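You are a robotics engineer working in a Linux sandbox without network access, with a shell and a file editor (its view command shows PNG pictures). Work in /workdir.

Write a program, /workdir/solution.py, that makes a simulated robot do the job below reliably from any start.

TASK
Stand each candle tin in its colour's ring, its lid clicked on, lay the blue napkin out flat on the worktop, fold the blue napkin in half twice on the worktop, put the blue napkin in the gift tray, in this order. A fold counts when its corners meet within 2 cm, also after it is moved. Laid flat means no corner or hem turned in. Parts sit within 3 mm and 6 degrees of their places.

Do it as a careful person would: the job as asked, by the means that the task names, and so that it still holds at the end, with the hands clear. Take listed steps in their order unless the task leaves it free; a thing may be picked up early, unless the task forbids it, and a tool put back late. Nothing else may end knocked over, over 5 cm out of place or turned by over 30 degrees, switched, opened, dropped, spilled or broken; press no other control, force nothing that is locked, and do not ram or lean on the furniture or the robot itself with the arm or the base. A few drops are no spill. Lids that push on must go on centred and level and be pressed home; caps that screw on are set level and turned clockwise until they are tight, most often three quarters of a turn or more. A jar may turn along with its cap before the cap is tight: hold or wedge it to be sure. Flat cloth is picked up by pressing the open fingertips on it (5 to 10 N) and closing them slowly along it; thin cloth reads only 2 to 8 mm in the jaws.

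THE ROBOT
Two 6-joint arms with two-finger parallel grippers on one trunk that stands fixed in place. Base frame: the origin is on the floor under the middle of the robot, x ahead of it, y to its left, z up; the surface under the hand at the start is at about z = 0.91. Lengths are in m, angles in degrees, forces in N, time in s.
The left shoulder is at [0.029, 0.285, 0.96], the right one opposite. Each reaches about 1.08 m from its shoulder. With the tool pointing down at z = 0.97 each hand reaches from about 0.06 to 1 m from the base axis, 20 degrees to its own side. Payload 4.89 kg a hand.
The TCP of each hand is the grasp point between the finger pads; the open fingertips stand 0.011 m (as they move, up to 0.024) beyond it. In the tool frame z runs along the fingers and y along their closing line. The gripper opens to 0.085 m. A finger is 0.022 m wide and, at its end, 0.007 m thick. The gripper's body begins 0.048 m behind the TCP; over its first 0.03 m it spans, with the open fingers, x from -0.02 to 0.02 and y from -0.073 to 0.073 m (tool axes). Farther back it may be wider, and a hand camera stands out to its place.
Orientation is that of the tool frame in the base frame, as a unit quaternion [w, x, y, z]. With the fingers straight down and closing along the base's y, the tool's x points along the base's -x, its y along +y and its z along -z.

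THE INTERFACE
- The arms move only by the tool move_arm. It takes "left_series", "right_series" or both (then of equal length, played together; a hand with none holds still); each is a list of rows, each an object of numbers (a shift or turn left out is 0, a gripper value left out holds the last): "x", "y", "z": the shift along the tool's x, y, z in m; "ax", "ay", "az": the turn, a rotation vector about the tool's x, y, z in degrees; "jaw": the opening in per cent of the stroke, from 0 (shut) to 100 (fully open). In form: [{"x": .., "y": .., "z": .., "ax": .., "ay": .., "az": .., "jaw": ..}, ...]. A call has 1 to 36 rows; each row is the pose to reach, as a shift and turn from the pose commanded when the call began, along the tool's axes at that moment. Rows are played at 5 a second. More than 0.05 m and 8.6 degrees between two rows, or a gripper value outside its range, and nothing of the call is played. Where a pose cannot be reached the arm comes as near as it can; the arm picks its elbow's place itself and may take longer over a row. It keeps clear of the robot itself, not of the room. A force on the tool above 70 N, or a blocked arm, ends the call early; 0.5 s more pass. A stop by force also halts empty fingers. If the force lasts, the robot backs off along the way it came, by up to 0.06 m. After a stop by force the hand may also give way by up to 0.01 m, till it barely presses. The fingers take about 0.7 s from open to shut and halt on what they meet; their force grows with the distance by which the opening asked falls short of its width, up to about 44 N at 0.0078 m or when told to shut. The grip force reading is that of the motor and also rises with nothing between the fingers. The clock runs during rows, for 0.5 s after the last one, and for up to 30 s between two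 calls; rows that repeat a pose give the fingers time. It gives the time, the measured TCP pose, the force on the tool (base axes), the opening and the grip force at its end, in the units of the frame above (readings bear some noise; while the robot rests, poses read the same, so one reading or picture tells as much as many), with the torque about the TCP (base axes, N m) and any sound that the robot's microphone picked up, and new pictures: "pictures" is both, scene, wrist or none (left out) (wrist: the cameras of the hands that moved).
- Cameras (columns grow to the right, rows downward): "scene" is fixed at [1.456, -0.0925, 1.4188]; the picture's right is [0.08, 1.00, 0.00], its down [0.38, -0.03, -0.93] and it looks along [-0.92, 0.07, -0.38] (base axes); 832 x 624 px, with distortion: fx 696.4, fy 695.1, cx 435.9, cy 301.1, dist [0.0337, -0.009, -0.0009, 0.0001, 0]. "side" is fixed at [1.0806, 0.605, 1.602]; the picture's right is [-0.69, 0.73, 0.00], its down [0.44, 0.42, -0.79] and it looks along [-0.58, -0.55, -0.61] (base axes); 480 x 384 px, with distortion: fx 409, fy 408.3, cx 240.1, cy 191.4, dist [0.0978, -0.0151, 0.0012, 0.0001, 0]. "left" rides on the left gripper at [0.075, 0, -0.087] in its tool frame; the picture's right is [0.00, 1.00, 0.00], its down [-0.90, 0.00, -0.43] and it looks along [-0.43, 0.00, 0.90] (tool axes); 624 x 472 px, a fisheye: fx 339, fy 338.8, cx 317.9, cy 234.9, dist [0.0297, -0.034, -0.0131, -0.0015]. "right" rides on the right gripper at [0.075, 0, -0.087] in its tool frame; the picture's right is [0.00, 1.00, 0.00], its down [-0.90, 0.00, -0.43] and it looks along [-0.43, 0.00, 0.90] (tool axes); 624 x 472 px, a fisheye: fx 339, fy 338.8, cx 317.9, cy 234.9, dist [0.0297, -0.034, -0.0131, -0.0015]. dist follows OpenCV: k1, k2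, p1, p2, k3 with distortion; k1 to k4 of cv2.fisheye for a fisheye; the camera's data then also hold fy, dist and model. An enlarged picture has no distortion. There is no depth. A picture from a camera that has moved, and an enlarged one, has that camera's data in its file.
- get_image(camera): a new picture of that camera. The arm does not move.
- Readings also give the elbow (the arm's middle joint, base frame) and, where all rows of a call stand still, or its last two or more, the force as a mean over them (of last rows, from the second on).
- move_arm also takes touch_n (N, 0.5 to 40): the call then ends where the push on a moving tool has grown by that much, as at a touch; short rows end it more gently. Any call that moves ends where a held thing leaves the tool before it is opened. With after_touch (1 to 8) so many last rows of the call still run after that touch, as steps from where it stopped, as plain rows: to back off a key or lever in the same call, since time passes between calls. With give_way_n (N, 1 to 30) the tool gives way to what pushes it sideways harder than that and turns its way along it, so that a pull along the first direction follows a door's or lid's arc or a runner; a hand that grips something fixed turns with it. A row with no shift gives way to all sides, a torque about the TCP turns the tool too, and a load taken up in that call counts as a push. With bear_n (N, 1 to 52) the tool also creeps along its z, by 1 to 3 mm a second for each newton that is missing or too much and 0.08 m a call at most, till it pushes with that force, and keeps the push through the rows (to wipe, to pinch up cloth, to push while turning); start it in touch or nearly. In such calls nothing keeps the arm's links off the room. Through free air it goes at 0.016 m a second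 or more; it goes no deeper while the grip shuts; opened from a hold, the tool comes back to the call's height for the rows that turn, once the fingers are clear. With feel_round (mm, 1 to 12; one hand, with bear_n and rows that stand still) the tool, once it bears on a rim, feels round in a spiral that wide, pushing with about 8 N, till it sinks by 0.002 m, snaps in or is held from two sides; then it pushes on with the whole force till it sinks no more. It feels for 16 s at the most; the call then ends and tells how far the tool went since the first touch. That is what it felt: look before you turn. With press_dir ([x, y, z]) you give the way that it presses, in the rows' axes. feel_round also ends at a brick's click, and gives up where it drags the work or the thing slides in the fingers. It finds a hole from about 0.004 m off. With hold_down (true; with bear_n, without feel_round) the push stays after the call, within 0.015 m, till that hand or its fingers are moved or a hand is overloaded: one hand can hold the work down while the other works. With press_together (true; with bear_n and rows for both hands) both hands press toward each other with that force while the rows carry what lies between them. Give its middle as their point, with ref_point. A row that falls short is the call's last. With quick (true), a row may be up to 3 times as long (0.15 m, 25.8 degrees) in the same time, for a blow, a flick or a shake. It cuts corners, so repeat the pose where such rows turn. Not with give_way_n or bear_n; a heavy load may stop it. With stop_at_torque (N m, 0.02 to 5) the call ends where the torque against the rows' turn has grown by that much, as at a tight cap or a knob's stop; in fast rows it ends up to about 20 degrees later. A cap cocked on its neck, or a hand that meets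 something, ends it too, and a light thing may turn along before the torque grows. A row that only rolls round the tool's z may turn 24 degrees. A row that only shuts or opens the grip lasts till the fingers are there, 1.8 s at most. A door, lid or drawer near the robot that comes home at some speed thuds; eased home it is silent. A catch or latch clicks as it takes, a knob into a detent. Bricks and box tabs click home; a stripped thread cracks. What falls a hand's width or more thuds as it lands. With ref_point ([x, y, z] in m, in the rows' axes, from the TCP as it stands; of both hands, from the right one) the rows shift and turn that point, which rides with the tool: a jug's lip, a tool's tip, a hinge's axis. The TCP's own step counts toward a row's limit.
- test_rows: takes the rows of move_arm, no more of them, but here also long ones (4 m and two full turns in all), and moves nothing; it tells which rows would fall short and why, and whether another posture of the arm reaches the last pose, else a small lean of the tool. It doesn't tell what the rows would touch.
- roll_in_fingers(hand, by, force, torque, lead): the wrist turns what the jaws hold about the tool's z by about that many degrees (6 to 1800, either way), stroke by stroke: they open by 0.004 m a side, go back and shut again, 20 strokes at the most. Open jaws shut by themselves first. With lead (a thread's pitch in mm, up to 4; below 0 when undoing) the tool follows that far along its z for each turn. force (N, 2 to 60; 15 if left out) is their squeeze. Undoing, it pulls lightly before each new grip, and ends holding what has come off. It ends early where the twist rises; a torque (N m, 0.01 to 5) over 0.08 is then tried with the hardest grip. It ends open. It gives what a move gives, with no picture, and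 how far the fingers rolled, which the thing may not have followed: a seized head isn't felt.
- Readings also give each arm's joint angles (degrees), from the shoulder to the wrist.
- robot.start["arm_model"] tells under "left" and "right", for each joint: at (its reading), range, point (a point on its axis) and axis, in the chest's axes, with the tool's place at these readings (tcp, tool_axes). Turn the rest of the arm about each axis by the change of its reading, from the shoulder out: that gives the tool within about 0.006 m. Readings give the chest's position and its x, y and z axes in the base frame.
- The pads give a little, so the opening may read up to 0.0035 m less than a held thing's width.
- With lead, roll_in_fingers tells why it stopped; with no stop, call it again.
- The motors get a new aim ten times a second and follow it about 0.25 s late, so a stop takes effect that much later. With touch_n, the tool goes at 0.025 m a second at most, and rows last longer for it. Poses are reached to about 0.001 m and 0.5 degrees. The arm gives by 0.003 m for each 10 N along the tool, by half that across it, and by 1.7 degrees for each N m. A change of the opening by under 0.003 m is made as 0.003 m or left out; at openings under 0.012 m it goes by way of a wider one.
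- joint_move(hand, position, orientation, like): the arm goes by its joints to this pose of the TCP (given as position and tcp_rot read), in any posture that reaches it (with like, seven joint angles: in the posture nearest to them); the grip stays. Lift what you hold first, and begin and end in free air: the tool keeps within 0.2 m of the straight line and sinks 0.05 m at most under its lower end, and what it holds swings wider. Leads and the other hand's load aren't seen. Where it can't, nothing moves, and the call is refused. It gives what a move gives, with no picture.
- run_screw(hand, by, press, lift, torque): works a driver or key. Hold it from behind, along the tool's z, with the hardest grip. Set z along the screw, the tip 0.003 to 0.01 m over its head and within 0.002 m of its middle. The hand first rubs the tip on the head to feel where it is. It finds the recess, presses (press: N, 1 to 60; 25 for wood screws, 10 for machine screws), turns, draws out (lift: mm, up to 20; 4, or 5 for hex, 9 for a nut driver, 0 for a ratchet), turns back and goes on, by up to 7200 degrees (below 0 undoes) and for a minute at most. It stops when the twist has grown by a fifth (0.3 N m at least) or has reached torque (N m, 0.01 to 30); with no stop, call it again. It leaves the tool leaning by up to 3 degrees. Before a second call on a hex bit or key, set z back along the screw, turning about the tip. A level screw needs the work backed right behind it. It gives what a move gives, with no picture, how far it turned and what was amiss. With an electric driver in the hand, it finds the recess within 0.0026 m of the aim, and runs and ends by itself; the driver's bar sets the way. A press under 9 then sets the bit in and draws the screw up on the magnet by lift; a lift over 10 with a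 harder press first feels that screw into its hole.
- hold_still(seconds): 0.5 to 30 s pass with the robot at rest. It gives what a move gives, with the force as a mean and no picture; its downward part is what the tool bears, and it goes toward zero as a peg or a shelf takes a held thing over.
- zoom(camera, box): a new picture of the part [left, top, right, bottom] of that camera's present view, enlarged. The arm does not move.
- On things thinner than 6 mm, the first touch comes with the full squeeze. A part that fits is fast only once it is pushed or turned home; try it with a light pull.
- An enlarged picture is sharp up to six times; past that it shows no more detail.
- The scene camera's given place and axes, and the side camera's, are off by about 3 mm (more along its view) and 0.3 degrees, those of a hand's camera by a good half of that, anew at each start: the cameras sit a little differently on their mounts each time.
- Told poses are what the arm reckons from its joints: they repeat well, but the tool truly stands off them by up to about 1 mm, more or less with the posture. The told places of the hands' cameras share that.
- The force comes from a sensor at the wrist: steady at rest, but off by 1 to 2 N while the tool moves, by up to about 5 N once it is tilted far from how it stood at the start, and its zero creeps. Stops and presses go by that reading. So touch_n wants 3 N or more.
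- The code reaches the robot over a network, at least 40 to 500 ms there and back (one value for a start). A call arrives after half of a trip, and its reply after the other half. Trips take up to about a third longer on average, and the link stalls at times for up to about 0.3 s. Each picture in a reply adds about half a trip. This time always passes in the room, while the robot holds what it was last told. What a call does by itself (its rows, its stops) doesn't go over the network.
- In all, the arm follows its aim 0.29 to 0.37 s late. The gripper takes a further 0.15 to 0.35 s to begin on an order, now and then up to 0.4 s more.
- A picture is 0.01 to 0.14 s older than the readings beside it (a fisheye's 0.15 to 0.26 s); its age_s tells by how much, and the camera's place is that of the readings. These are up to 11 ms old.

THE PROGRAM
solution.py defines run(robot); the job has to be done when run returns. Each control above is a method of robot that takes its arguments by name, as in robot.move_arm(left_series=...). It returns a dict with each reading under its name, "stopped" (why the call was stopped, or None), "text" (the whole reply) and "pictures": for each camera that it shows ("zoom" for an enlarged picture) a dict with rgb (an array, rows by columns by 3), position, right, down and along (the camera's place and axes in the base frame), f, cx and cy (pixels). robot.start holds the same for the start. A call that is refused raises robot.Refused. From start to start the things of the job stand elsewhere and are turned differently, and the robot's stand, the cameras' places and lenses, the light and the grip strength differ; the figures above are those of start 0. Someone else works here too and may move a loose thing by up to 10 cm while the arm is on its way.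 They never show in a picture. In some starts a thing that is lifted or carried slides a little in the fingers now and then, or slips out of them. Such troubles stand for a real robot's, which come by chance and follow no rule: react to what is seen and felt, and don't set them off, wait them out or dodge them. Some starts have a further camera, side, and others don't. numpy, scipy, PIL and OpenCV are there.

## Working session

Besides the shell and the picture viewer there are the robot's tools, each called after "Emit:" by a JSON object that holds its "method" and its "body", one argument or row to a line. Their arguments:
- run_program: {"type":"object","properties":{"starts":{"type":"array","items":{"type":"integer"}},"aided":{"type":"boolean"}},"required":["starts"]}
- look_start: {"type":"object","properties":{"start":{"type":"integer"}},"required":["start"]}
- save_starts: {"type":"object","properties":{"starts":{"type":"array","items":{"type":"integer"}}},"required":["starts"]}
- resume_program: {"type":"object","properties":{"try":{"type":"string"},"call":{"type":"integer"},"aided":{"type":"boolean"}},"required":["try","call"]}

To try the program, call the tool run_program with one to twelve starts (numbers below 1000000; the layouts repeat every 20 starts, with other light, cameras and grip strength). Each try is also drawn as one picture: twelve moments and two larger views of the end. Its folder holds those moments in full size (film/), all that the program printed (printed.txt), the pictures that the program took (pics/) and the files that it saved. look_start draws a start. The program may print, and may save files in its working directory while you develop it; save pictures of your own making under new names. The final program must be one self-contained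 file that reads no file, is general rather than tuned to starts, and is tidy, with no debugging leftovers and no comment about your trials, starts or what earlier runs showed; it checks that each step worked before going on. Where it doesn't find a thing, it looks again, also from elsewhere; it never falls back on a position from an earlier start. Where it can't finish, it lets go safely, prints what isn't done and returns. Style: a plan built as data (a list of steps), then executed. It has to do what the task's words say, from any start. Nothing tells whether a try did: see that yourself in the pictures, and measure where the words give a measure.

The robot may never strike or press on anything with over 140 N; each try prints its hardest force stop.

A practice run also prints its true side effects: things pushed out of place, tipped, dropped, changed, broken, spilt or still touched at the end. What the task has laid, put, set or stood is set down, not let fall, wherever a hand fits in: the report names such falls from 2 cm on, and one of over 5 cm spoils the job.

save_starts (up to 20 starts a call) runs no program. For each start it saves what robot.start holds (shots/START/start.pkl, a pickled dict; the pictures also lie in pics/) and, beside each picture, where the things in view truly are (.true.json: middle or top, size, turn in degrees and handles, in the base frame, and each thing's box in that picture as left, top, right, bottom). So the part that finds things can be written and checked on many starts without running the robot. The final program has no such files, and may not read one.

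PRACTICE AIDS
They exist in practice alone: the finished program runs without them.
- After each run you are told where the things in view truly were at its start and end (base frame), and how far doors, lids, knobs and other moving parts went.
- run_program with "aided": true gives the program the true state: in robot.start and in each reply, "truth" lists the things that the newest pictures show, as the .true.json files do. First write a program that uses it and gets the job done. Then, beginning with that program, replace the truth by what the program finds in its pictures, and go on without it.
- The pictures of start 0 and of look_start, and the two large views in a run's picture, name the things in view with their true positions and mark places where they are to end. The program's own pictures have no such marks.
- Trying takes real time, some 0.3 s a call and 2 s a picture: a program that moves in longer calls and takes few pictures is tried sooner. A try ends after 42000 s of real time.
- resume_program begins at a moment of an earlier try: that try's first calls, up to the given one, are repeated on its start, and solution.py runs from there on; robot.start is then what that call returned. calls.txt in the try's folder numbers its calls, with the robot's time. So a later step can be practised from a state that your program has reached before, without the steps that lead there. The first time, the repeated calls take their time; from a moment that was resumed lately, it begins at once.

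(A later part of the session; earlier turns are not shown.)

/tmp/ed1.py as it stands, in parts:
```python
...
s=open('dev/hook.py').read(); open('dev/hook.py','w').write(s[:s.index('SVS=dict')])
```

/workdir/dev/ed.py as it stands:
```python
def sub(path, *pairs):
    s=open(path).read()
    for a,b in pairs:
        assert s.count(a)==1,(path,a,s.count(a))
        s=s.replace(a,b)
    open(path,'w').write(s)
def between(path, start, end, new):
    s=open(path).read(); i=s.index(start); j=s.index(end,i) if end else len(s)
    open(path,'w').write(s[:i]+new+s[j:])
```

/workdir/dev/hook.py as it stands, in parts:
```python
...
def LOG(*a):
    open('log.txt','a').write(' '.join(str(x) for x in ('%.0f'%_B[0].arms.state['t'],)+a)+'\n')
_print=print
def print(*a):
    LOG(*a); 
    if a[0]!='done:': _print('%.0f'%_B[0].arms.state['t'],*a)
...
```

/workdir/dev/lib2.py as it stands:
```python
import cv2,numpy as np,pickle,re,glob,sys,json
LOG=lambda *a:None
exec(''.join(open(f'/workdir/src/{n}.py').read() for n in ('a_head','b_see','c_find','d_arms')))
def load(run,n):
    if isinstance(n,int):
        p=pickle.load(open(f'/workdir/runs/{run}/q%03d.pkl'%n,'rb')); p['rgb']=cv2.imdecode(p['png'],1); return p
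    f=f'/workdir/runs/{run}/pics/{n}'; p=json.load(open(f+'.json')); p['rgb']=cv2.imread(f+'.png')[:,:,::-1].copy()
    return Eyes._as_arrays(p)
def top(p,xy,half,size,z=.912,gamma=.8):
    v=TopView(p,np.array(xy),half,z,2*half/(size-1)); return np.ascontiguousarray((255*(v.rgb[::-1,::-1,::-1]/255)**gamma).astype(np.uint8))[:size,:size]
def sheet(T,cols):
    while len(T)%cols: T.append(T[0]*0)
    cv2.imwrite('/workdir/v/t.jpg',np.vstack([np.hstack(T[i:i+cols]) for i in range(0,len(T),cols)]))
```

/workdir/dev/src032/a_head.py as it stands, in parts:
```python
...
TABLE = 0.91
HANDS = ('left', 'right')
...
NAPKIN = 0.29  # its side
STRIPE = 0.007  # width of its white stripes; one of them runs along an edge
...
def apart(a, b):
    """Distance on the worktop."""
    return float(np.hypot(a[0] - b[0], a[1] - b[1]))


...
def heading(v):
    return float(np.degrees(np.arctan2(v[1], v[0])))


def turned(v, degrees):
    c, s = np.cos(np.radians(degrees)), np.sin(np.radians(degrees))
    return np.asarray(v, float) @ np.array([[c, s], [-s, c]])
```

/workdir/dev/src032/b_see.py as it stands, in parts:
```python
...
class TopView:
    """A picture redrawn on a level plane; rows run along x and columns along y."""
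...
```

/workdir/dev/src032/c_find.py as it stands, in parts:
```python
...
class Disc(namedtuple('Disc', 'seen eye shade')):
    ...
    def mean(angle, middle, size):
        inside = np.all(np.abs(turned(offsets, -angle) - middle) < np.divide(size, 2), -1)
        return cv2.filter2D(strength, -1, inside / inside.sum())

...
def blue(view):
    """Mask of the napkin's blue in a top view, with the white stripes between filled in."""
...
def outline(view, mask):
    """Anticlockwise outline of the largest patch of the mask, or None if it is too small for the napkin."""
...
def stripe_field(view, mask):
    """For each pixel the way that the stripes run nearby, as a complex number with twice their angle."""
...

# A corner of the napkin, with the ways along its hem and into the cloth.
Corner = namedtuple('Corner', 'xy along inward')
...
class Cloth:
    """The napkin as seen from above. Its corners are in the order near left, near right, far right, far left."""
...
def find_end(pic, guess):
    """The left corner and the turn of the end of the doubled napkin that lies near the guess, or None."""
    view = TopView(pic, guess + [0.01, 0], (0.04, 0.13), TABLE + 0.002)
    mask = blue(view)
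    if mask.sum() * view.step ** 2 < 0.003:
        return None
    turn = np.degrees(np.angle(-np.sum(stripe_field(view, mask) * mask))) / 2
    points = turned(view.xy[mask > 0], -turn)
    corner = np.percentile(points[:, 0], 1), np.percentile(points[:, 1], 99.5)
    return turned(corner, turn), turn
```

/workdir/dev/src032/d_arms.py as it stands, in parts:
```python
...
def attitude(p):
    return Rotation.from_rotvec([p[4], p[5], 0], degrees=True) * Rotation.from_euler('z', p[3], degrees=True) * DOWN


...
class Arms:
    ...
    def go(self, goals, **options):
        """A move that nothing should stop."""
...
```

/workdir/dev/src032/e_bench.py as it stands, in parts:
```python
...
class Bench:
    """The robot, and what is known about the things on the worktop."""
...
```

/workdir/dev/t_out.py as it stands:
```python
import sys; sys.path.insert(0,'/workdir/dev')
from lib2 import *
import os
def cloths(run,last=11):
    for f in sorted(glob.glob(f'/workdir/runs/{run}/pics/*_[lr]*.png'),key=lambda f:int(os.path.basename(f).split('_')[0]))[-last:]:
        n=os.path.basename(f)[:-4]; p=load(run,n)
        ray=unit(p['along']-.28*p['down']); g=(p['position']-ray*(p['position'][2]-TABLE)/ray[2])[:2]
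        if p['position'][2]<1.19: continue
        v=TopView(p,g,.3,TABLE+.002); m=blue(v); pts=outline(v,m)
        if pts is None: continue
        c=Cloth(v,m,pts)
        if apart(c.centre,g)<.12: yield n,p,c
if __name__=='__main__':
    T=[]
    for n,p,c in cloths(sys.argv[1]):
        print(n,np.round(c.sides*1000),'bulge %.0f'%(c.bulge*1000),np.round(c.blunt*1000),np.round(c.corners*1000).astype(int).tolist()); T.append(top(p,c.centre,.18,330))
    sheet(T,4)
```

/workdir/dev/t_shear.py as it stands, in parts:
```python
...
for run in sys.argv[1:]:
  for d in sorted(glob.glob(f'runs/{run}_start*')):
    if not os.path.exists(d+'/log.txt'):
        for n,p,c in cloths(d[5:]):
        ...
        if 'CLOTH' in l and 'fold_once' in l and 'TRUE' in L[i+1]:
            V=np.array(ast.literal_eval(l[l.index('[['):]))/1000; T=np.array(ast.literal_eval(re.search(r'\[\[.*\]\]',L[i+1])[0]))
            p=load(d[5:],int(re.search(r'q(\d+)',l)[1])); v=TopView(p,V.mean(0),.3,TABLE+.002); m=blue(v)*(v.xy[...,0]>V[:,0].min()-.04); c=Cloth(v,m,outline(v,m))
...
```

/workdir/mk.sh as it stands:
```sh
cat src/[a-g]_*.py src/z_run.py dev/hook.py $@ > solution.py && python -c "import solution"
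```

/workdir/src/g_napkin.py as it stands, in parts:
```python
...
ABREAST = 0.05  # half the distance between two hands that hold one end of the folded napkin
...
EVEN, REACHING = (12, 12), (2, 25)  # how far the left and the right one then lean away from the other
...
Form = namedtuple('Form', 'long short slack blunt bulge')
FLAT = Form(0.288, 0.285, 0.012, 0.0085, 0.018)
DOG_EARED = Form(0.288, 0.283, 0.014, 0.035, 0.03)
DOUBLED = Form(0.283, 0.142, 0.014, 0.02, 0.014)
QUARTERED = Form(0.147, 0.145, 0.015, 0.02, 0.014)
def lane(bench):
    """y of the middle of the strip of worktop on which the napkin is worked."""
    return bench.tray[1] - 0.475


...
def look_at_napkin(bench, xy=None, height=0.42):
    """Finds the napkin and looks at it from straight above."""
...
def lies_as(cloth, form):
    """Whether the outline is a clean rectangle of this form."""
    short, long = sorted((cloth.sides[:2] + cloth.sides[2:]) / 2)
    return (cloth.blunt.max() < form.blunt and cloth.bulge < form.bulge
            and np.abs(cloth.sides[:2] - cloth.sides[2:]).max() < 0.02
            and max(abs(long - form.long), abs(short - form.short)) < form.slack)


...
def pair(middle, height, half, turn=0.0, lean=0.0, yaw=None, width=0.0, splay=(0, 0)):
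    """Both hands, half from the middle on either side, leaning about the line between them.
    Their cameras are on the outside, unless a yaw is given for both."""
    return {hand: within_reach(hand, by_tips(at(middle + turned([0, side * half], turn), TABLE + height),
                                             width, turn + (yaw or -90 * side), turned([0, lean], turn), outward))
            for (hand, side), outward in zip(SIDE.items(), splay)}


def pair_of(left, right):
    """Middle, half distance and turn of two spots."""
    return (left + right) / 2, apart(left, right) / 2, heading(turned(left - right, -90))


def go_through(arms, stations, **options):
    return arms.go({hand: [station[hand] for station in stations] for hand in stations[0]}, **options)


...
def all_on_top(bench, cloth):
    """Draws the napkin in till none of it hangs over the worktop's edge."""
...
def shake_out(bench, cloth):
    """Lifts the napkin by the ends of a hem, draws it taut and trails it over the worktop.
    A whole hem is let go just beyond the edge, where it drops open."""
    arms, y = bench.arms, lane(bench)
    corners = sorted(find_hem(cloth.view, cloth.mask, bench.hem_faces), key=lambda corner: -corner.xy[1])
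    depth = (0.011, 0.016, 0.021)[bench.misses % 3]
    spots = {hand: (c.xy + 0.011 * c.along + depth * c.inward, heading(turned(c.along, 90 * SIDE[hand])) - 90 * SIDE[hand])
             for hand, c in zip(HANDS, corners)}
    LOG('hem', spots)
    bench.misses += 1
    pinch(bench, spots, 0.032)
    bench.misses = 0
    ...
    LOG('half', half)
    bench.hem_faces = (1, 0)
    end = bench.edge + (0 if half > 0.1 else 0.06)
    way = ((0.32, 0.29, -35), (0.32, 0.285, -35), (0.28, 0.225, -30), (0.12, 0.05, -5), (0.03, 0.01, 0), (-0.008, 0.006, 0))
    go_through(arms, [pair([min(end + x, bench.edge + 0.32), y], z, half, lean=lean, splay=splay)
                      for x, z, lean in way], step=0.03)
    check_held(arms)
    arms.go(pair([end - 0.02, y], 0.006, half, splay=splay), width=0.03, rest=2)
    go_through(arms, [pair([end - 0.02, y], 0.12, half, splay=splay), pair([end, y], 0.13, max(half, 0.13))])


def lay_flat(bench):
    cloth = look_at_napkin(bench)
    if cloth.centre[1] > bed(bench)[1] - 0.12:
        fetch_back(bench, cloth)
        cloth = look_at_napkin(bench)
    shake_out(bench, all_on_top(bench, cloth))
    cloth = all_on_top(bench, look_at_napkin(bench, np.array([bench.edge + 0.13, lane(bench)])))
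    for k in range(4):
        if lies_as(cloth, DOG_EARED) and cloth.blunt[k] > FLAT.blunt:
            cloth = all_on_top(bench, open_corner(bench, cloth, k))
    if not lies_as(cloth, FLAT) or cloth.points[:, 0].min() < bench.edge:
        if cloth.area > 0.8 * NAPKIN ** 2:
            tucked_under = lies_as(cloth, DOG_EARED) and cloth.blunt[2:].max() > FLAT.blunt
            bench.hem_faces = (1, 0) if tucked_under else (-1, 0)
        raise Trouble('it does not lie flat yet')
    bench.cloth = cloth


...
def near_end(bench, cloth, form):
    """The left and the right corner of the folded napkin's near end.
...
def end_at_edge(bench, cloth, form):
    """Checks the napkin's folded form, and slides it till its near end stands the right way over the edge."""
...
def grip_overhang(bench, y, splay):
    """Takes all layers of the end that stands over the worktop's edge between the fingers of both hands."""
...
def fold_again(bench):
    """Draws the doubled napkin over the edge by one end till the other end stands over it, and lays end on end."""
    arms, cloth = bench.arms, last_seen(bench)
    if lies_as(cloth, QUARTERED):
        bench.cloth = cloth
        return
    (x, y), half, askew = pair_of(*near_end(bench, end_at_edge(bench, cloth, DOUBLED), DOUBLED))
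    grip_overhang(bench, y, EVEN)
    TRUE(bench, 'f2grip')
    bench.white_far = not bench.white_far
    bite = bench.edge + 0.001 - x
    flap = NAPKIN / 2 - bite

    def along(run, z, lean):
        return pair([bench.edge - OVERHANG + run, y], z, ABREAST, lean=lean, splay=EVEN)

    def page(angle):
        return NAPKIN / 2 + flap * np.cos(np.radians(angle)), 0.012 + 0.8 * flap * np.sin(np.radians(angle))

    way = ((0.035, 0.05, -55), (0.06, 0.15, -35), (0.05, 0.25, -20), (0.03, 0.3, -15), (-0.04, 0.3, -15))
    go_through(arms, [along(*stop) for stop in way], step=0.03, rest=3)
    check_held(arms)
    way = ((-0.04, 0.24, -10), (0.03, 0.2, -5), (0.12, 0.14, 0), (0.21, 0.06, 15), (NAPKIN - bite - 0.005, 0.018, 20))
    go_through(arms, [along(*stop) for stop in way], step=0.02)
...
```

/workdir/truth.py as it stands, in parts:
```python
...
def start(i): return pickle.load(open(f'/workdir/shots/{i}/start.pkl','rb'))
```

```bash
cd /workdir && cat > dev/t_askew.py <<'E'
import sys,ast; sys.path.insert(0,'/workdir/dev')
from t_out import *
END={l.split()[0]:np.array(ast.literal_eval(l.split(' ',1)[1]))*1000 for l in open('dev/end032.txt')}
A=[]
for run in sys.argv[1:]:
  for d in sorted(glob.glob(f'runs/{run}_start*')):
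    c=None
    if not os.path.exists(d+'/log.txt'):
        for n,p,k in cloths(d[5:]):
            if .125<k.sides[0]<.16 and k.sides[1]>.26: c=k
        E=END[d[-4:]]
    else:
        L=open(d+'/log.txt').read().split('\n')
        for i,l in enumerate(L):
            if 'CLOTH' in l and 'TRUE' in L[i+1]:
                V=np.array(ast.literal_eval(l[l.index('[['):]))/1000; E=np.array(ast.literal_eval(re.search(r'\[\[.*\]\]',L[i+1])[0]))
                if 'fold_' in l and apart(V[1],V[2])>.26:
                    p=load(d[5:],int(re.search(r'q(\d+)',l)[1])); v=TopView(p,V.mean(0),.3,TABLE+.002); m=blue(v)*(v.xy[...,0]>V[:,0].min()-.04); c=Cloth(v,m,outline(v,m))
    if c is None: continue
    ends=c.corners[:2].copy(); ends[:,0]=np.minimum(ends[:,0],c.corners[[3,2],0]+STRIPE-NAPKIN-.002)
    old=heading(turned(ends[0]-ends[1],-90)); F=stripe_field(c.view,c.mask)*c.mask
    new=[np.degrees(np.angle(-np.sum(F*(c.view.xy[...,0]<ends[0,0]+r))))/2 for r in (.07,.15,.4)]
    c3=E[3,0] if E[3,1]-E[2,1]<11 else E[0,0]+3
    e=(E[1,0]+E[2,0]-E[0,0]-c3)/2
    A.append([e]+[e-142*np.radians(n-old) for n in new]+[old,*new]); print(d[5:],np.round(A[-1],1))
A=np.array(A); print(A.mean(0).round(1),A.std(0).round(1)); X=np.c_[np.ones(len(A)),A[:,4],A[:,5]]; w=np.linalg.lstsq(X,A[:,0],rcond=None)[0]; print(w,(A[:,0]-X@w).std())
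E
python dev/t_askew.py 027 032 035
```

```text
027_start280 [ 3.5 -4.5 -3.3 -0.4 -0.3  2.9  2.5  1.3]
027_start282 [ 0.  -1.3 -1.3 -0.3  1.5  2.   2.1  1.6]
027_start283 [-2.5 -9.9 -8.3 -4.6  0.4  3.4  2.7  1.2]
027_start285 [ 2.5 -7.  -5.3 -1.5  0.2  4.   3.3  1.8]
027_start287 [-10.  -14.6 -12.9 -10.    0.9   2.7   2.1   0.9]
027_start289 [ 4.  -1.3 -0.2  2.8  0.5  2.7  2.2  1. ]
027_start290 [-11.5 -15.2 -13.7 -10.6   1.3   2.8   2.2   0.9]
027_start291 [  3.  -11.1  -8.9  -5.5  -1.9   3.8   2.8   1.5]
027_start293 [ 0.  -3.4 -2.7 -0.2  0.3  1.7  1.4  0.4]
027_start294 [-1.5 -3.4 -2.9 -0.9 -0.1  0.7  0.5 -0.3]
027_start299 [ 1.  -7.9 -6.8 -5.2 -0.8  2.8  2.3  1.7]
032_start1020 [7.5 1.  2.1 4.9 0.3 3.  2.5 1.4]
032_start1022 [8.5 3.8 4.8 7.7 0.7 2.5 2.2 1. ]
032_start1023 [ -9.5 -18.3 -16.7 -13.1  -0.2   3.4   2.7   1.3]
032_start1025 [ 5.5 -0.7  0.9  4.4  0.6  3.1  2.5  1.1]
032_start1027 [ 2.  -3.4 -1.8  1.3  0.5  2.7  2.1  0.8]
032_start1028 [7.5 0.4 0.4 1.  0.6 3.4 3.4 3.2]
032_start1029 [ 4.5 -0.3  0.8  3.9  0.6  2.5  2.1  0.9]
032_start1031 [12.  -6.  -4.3 -2.1 -2.   5.3  4.6  3.8]
032_start1034 [ 5.   2.2  2.9  5.1 -0.6  0.6  0.3 -0.6]
032_start1035 [-6.  -7.9 -7.  -5.   0.5  1.3  0.9  0.1]
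032_start1038 [ 0.5 -2.7 -1.4  0.5  1.8  3.1  2.6  1.8]
032_start1039 [ 7.5 -2.3 -0.3  2.9 -0.5  3.4  2.6  1.3]
035_start400 [-2.  -9.  -7.6 -4.6 -0.3  2.5  1.9  0.7]
035_start402 [ 3.  -4.6 -3.  -0.1 -0.8  2.3  1.6  0.4]
035_start403 [ 2.5 -6.5 -5.2 -2.3 -0.4  3.3  2.8  1.6]
035_start405 [ -8.  -15.5 -13.1  -9.2   0.8   3.9   2.9   1.3]
035_start407 [ -8.  -10.6  -9.6  -7.7   0.6   1.7   1.3   0.5]
035_start408 [ 5.  -2.5 -1.1  1.   0.1  3.1  2.6  1.7]
035_start409 [-3.  -7.8 -6.  -2.5  1.4  3.3  2.6  1.2]
035_start411 [ 3.  -3.7 -2.8 -0.3  0.1  2.8  2.4  1.4]
035_start414 [-1.  -3.  -2.8 -2.  -1.9 -1.1 -1.2 -1.5]
035_start415 [ 2.  -0.5 -0.3  0.1 -0.9  0.1  0.1 -0.1]
035_start418 [ -5.5 -11.   -9.5  -6.5   0.5   2.7   2.1   0.9]
035_start419 [ 1.  -8.  -6.6 -3.8 -0.9  2.7  2.1  1. ]
[ 0.6 -5.6 -4.4 -1.8  0.1  2.6  2.1  1.1] [5.6 5.3 5.  4.7 0.9 1.2 1.  0.9]
[-2.13485379 -2.37714811  1.13765409] 5.03351463020663
```

```bash
cd /workdir && python - <<'E'
import json,glob
S=set()
for k in range(20):
    for f in glob.glob(f'shots/{k}/pics/*.true.json'):
        T=json.load(open(f)); T=T if isinstance(T,list) else T.get('things',T)
        w=[t for t in T if t['name']=='worktop']
        if w: c=w[0].get('top') or w[0].get('centre'); print(k,(round(c[0]-.393,3),round(c[1]-.058,3)),end='; '); break
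E
cat > dev/r1.py <<'E'
def rows_of(arms,h,ps):
    back=attitude(arms.aim[h]).inv()
    return [dict(zip(('x','y','z','ax','ay','az'),map(float,[*back.apply(p[:3]-arms.aim[h][:3]),*(back*attitude(p)).as_rotvec(degrees=True)]))) for p in ps]
def run(robot):
    b=Bench(robot); arms=b.arms
    arms.go(pair([.5,0],.25,.2)); arms.go(pair([.42,0],.2,.17,lean=-20))
    def test(st):
        t=robot.test_rows(**{h+'_series':rows_of(arms,h,[s[h] for s in st]) for h in HANDS})['text']; LOG(t)
        return 'ok' if 'short' not in t else 'NO'
    for e in (.358,.408):
        for y in (-.04,-.02,0,.02,.04,.06,.08):
            def lt(run,z,w,splay):
                m=np.array([run,z])+turned([w/2,0],60); return pair([e+m[0],y],m[1],ABREAST,lean=-60,width=w,splay=splay)
            out=[test([pair([e+.05,y],.16,ABREAST,lean=-20,width=.06,splay=s),lt(-.045,.03,.06,s),lt(-.042,-.036,.06,s),lt(-.008,-.036,.06,s)]) for s in (EVEN,REACHING)]
            for turn in (-5,0,5):
                ob=lambda run,z,lean:pair(np.array([e-.018,y])+turned([run,0],turn),z,ABREAST,turn,lean,width=.012,splay=EVEN)
                out.append(test([ob(.05,.16,-20),ob(.018,.016,-60),ob(-.022,.014,-60),ob(-.025,.05,-40)]))
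            _print(e,y,*out)
E
./mk.sh dev/r1.py
```

```text
0 (0.457, 0.062); 1 (0.507, 0.062); 2 (0.407, -0.038); 3 (0.507, 0.112); 4 (0.557, 0.062); 5 (0.557, -0.038); 6 (0.557, 0.012); 7 (0.457, 0.062); 8 (0.557, 0.012); 9 (0.457, 0.012); 10 (0.407, 0.062); 11 (0.357, -0.088); 12 (0.507, -0.038); 13 (0.457, -0.038); 14 (0.457, -0.088); 15 (0.507, -0.038); 16 (0.457, 0.112); 17 (0.407, 0.012); 18 (0.407, 0.112); 19 (0.507, -0.088); 
```

Emit:
{"method": "run_program", "body": {
  "starts": [411],
  "aided": true
}}

```text
start 411: the program ran to its end; ended at 12 s after 72 calls; force stops 0; side effects: none; picture: runs/038_start411/film.png
truly, at the start (base frame, m): candle tin middle [0.468, -0.319, 0.927], turned 105.0 degrees; candle tin middle [0.428, -0.458, 0.927], turned 81.0 degrees; candle tin middle [0.65, -0.268, 0.927], turned -97.0 degrees; candle tin middle [0.585, -0.436, 0.927], turned 41.0 degrees; tin lid middle [0.422, -0.549, 0.916], turned -92.0 degrees; tin lid middle [0.459, -0.627, 0.916], turned -83.0 degrees; tin lid middle [0.575, -0.546, 0.916], turned -88.0 degrees; tin lid middle [0.578, -0.624, 0.916], turned 165.0 degrees; blue napkin middle [0.518, -0.104, 0.927], its own corners [[0.544, -0.044, 0.911], [0.589, -0.129, 0.911], [0.486, -0.196, 0.911], [0.417, 0.0, 0.911]], 35% lying open; worktop top [0.75, -0.03, 0.91], turned -90.0 degrees; gift tray top [0.505, 0.214, 0.914], turned -90.0 degrees; gift tray middle [0.505, 0.29, 0.922], turned -90.0 degrees; scallop shell middle [0.676, 0.166, 0.919], turned -134.0 degrees; whelk shell middle [0.66, 0.222, 0.923], turned 64.0 degrees; cockle shell middle [0.66, 0.272, 0.921], turned -74.0 degrees; whelk shell middle [0.735, 0.175, 0.926], turned 69.0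 degrees
truly, at the end (base frame, m): candle tin middle [0.468, -0.319, 0.927], turned 105.0 degrees; candle tin middle [0.428, -0.458, 0.927], turned 81.0 degrees; candle tin middle [0.65, -0.268, 0.927], turned -97.0 degrees; candle tin middle [0.585, -0.436, 0.927], turned 41.0 degrees; tin lid middle [0.422, -0.549, 0.916], turned -92.0 degrees; tin lid middle [0.459, -0.627, 0.916], turned -83.0 degrees; tin lid middle [0.575, -0.546, 0.916], turned -88.0 degrees; tin lid middle [0.578, -0.624, 0.916], turned 165.0 degrees; blue napkin middle [0.518, -0.104, 0.927], its own corners [[0.544, -0.044, 0.911], [0.589, -0.129, 0.911], [0.486, -0.196, 0.911], [0.417, 0.0, 0.911]], 35% lying open; worktop top [0.75, -0.03, 0.91], turned -90.0 degrees; gift tray top [0.505, 0.214, 0.914], turned -90.0 degrees; gift tray middle [0.505, 0.29, 0.922], turned -90.0 degrees; whelk shell middle [0.66, 0.222, 0.923], turned 64.0 degrees; scallop shell middle [0.676, 0.166, 0.919], turned -134.0 degrees; cockle shell middle [0.66, 0.272, 0.921], turned -74.0 degrees; scallop shell middle [0.668, 0.338, 0.92], turned -86.0 degrees
0.358 -0.04 ok NO ok ok ok
0.358 -0.02 ok ok ok ok ok
0.358 0 ok ok ok ok ok
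0.358 0.02 ok ok ok ok ok
0.358 0.04 ok ok ok ok ok
0.358 0.06 ok ok ok ok ok
0.358 0.08 ok ok NO NO ok
0.408 -0.04 ok ok ok ok ok
0.408 -0.02 ok ok ok ok ok
0.408 0 ok ok ok ok ok
0.408 0.02 ok ok ok ok ok
0.408 0.04 ok ok ok ok ok
0.408 0.06 ok ok ok ok ok
0.408 0.08 ok ok NO ok ok
```

```bash
cd /workdir && sed 's/^[0-9]* //; s/[0-9.]\+/N/g' runs/038_start411/log.txt | sort | uniq -c | sort -rn | cut -c1-260 | head -8
```

```text
     66 every row is in reach
      1 right hand would fall short: row N (row N: the arm would meet the robot's body; short by N m and N degrees; another posture of the arm reaches the last pose)
      1 left hand would fall short: row N, N, N (row N: the arm would meet the robot's body; short by N m and N degrees; another posture of the arm reaches the last pose)
      1 left hand would fall short: row N, N (row N: the arm would meet the robot's body; short by N m and N degrees; another posture of the arm reaches the last pose)
      1 left hand would fall short: row N (row N: the arm would meet the robot's body; short by N m and N degrees; another posture of the arm reaches the last pose)
```

```bash
cd /workdir && python - <<'E'
import sys; sys.path.insert(0,'dev')
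from ed import *
sub('src/c_find.py',
("""# A corner of the napkin, with""","""def stripe_turn(view, mask):
    \"\"\"The way that the stripes run on the whole, in degrees from the base's y.\"\"\"
    return np.degrees(np.angle(-np.sum(stripe_field(view, mask) * mask))) / 2


# A corner of the napkin, with"""),
("    turn = np.degrees(np.angle(-np.sum(stripe_field(view, mask) * mask))) / 2\n","    turn = stripe_turn(view, mask)\n"))
sub('src/g_napkin.py',
("DOUBLED = Form(0.283, 0.142, 0.014, 0.02, 0.014)","DOUBLED = Form(0.283, 0.142, 0.014, 0.013, 0.014)"),
("""    A whole hem is let go just beyond the edge, where it drops open.\"\"\"""",
"""    A whole hem is let go just beyond the edge, where it drops open.
    Gives the napkin as it then lies, and whether it was held by its very corners.\"\"\""""),
("""pair([end, y], 0.13, max(half, 0.13))])
""","""pair([end, y], 0.13, max(half, 0.13))])
    return all_on_top(bench, look_at_napkin(bench, np.array([bench.edge + 0.13, y]))), half > 0.1255
"""),
("""    shake_out(bench, all_on_top(bench, cloth))
    cloth = all_on_top(bench, look_at_napkin(bench, np.array([bench.edge + 0.13, lane(bench)])))
""","""    cloth, by_corners = shake_out(bench, all_on_top(bench, cloth))
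    if lies_as(cloth, FLAT) and not by_corners:  # a corner that was tucked under the fingers keeps a kink
        bench.hem_faces = (-1, 0)
        cloth, _ = shake_out(bench, cloth)
"""),
("""    (x, y), half, askew = pair_of(*near_end(bench, end_at_edge(bench, cloth, DOUBLED), DOUBLED))
    grip_overhang(bench, y, EVEN)
""","""    cloth = end_at_edge(bench, cloth, DOUBLED)
    left, right = near_end(bench, cloth, DOUBLED)
    half, askew = apart(left, right) / 2, stripe_turn(cloth.view, cloth.mask)
    end = left - turned([0, half], askew)
    grip_overhang(bench, end[1], EVEN)
"""),
("""    bite = bench.edge + 0.001 - x
    flap = NAPKIN / 2 - bite

    def along(run, z, lean):
""","""    bite = bench.edge + 0.001 - end[0]
    flap = NAPKIN / 2 - bite
    y = min(lane(bench) + 0.08, 0.02)  # where both wrists have room in front of the trunk

    def along(run, z, lean, y=y):
"""),
("""    def page(angle):
        return NAPKIN / 2 + flap * np.cos(np.radians(angle)), 0.012 + 0.8 * flap * np.sin(np.radians(angle))

    way = ((0.035, 0.05, -55), (0.06, 0.15, -35), (0.05, 0.25, -20), (0.03, 0.3, -15), (-0.04, 0.3, -15))
    go_through(arms, [along(*stop) for stop in way], step=0.03, rest=3)
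""","""    def page(angle):
        rise = np.interp(angle, (75, 120), (0.8, 0.9)) * flap
        return NAPKIN / 2 + flap * np.cos(np.radians(angle)), 0.012 + rise * np.sin(np.radians(angle))

    way = ((0.035, 0.05, -55), (0.06, 0.15, -35), (0.05, 0.25, -20), (0.03, 0.3, -15))
    go_through(arms, [along(*stop, end[1]) for stop in way] + [along(-0.04, 0.3, -15)], step=0.03, rest=3)
"""))
E
cat > dev/k3.py <<'E'

KEYS={0:(.613,.075),1:(.651,.013),2:(.568,-.054),3:(.674,.08),4:(.761,.003),5:(.721,-.024),6:(.716,-.011),7:(.624,.022),8:(.727,.007),9:(.621,-.003),10:(.56,.049),11:(.518,-.104),12:(.707,-.093),13:(.601,-.052),14:(.594,-.102),15:(.684,-.038),16:(.621,.135),17:(.576,.012),18:(.61,.111),19:(.697,-.095)}
LAY_FLAT=LAY_FLAT._replace(tries=6)
PLAN=PLAN[:2]+[LAY_FLAT]+[s._replace(tries=3) for s in PLAN[-3:]]
_run3=run
def run(robot):
    c=np.array([t for t in robot.start['truth'] if t['name']=='blue napkin'][0]['centre'][:2]); k=min(KEYS,key=lambda k:np.linalg.norm(c-KEYS[k]))
    if k in (0,3,8): V['fail']='f1'
    _run3(robot)
E
./mk.sh dev/k3.py
```

```text
(no output)
```

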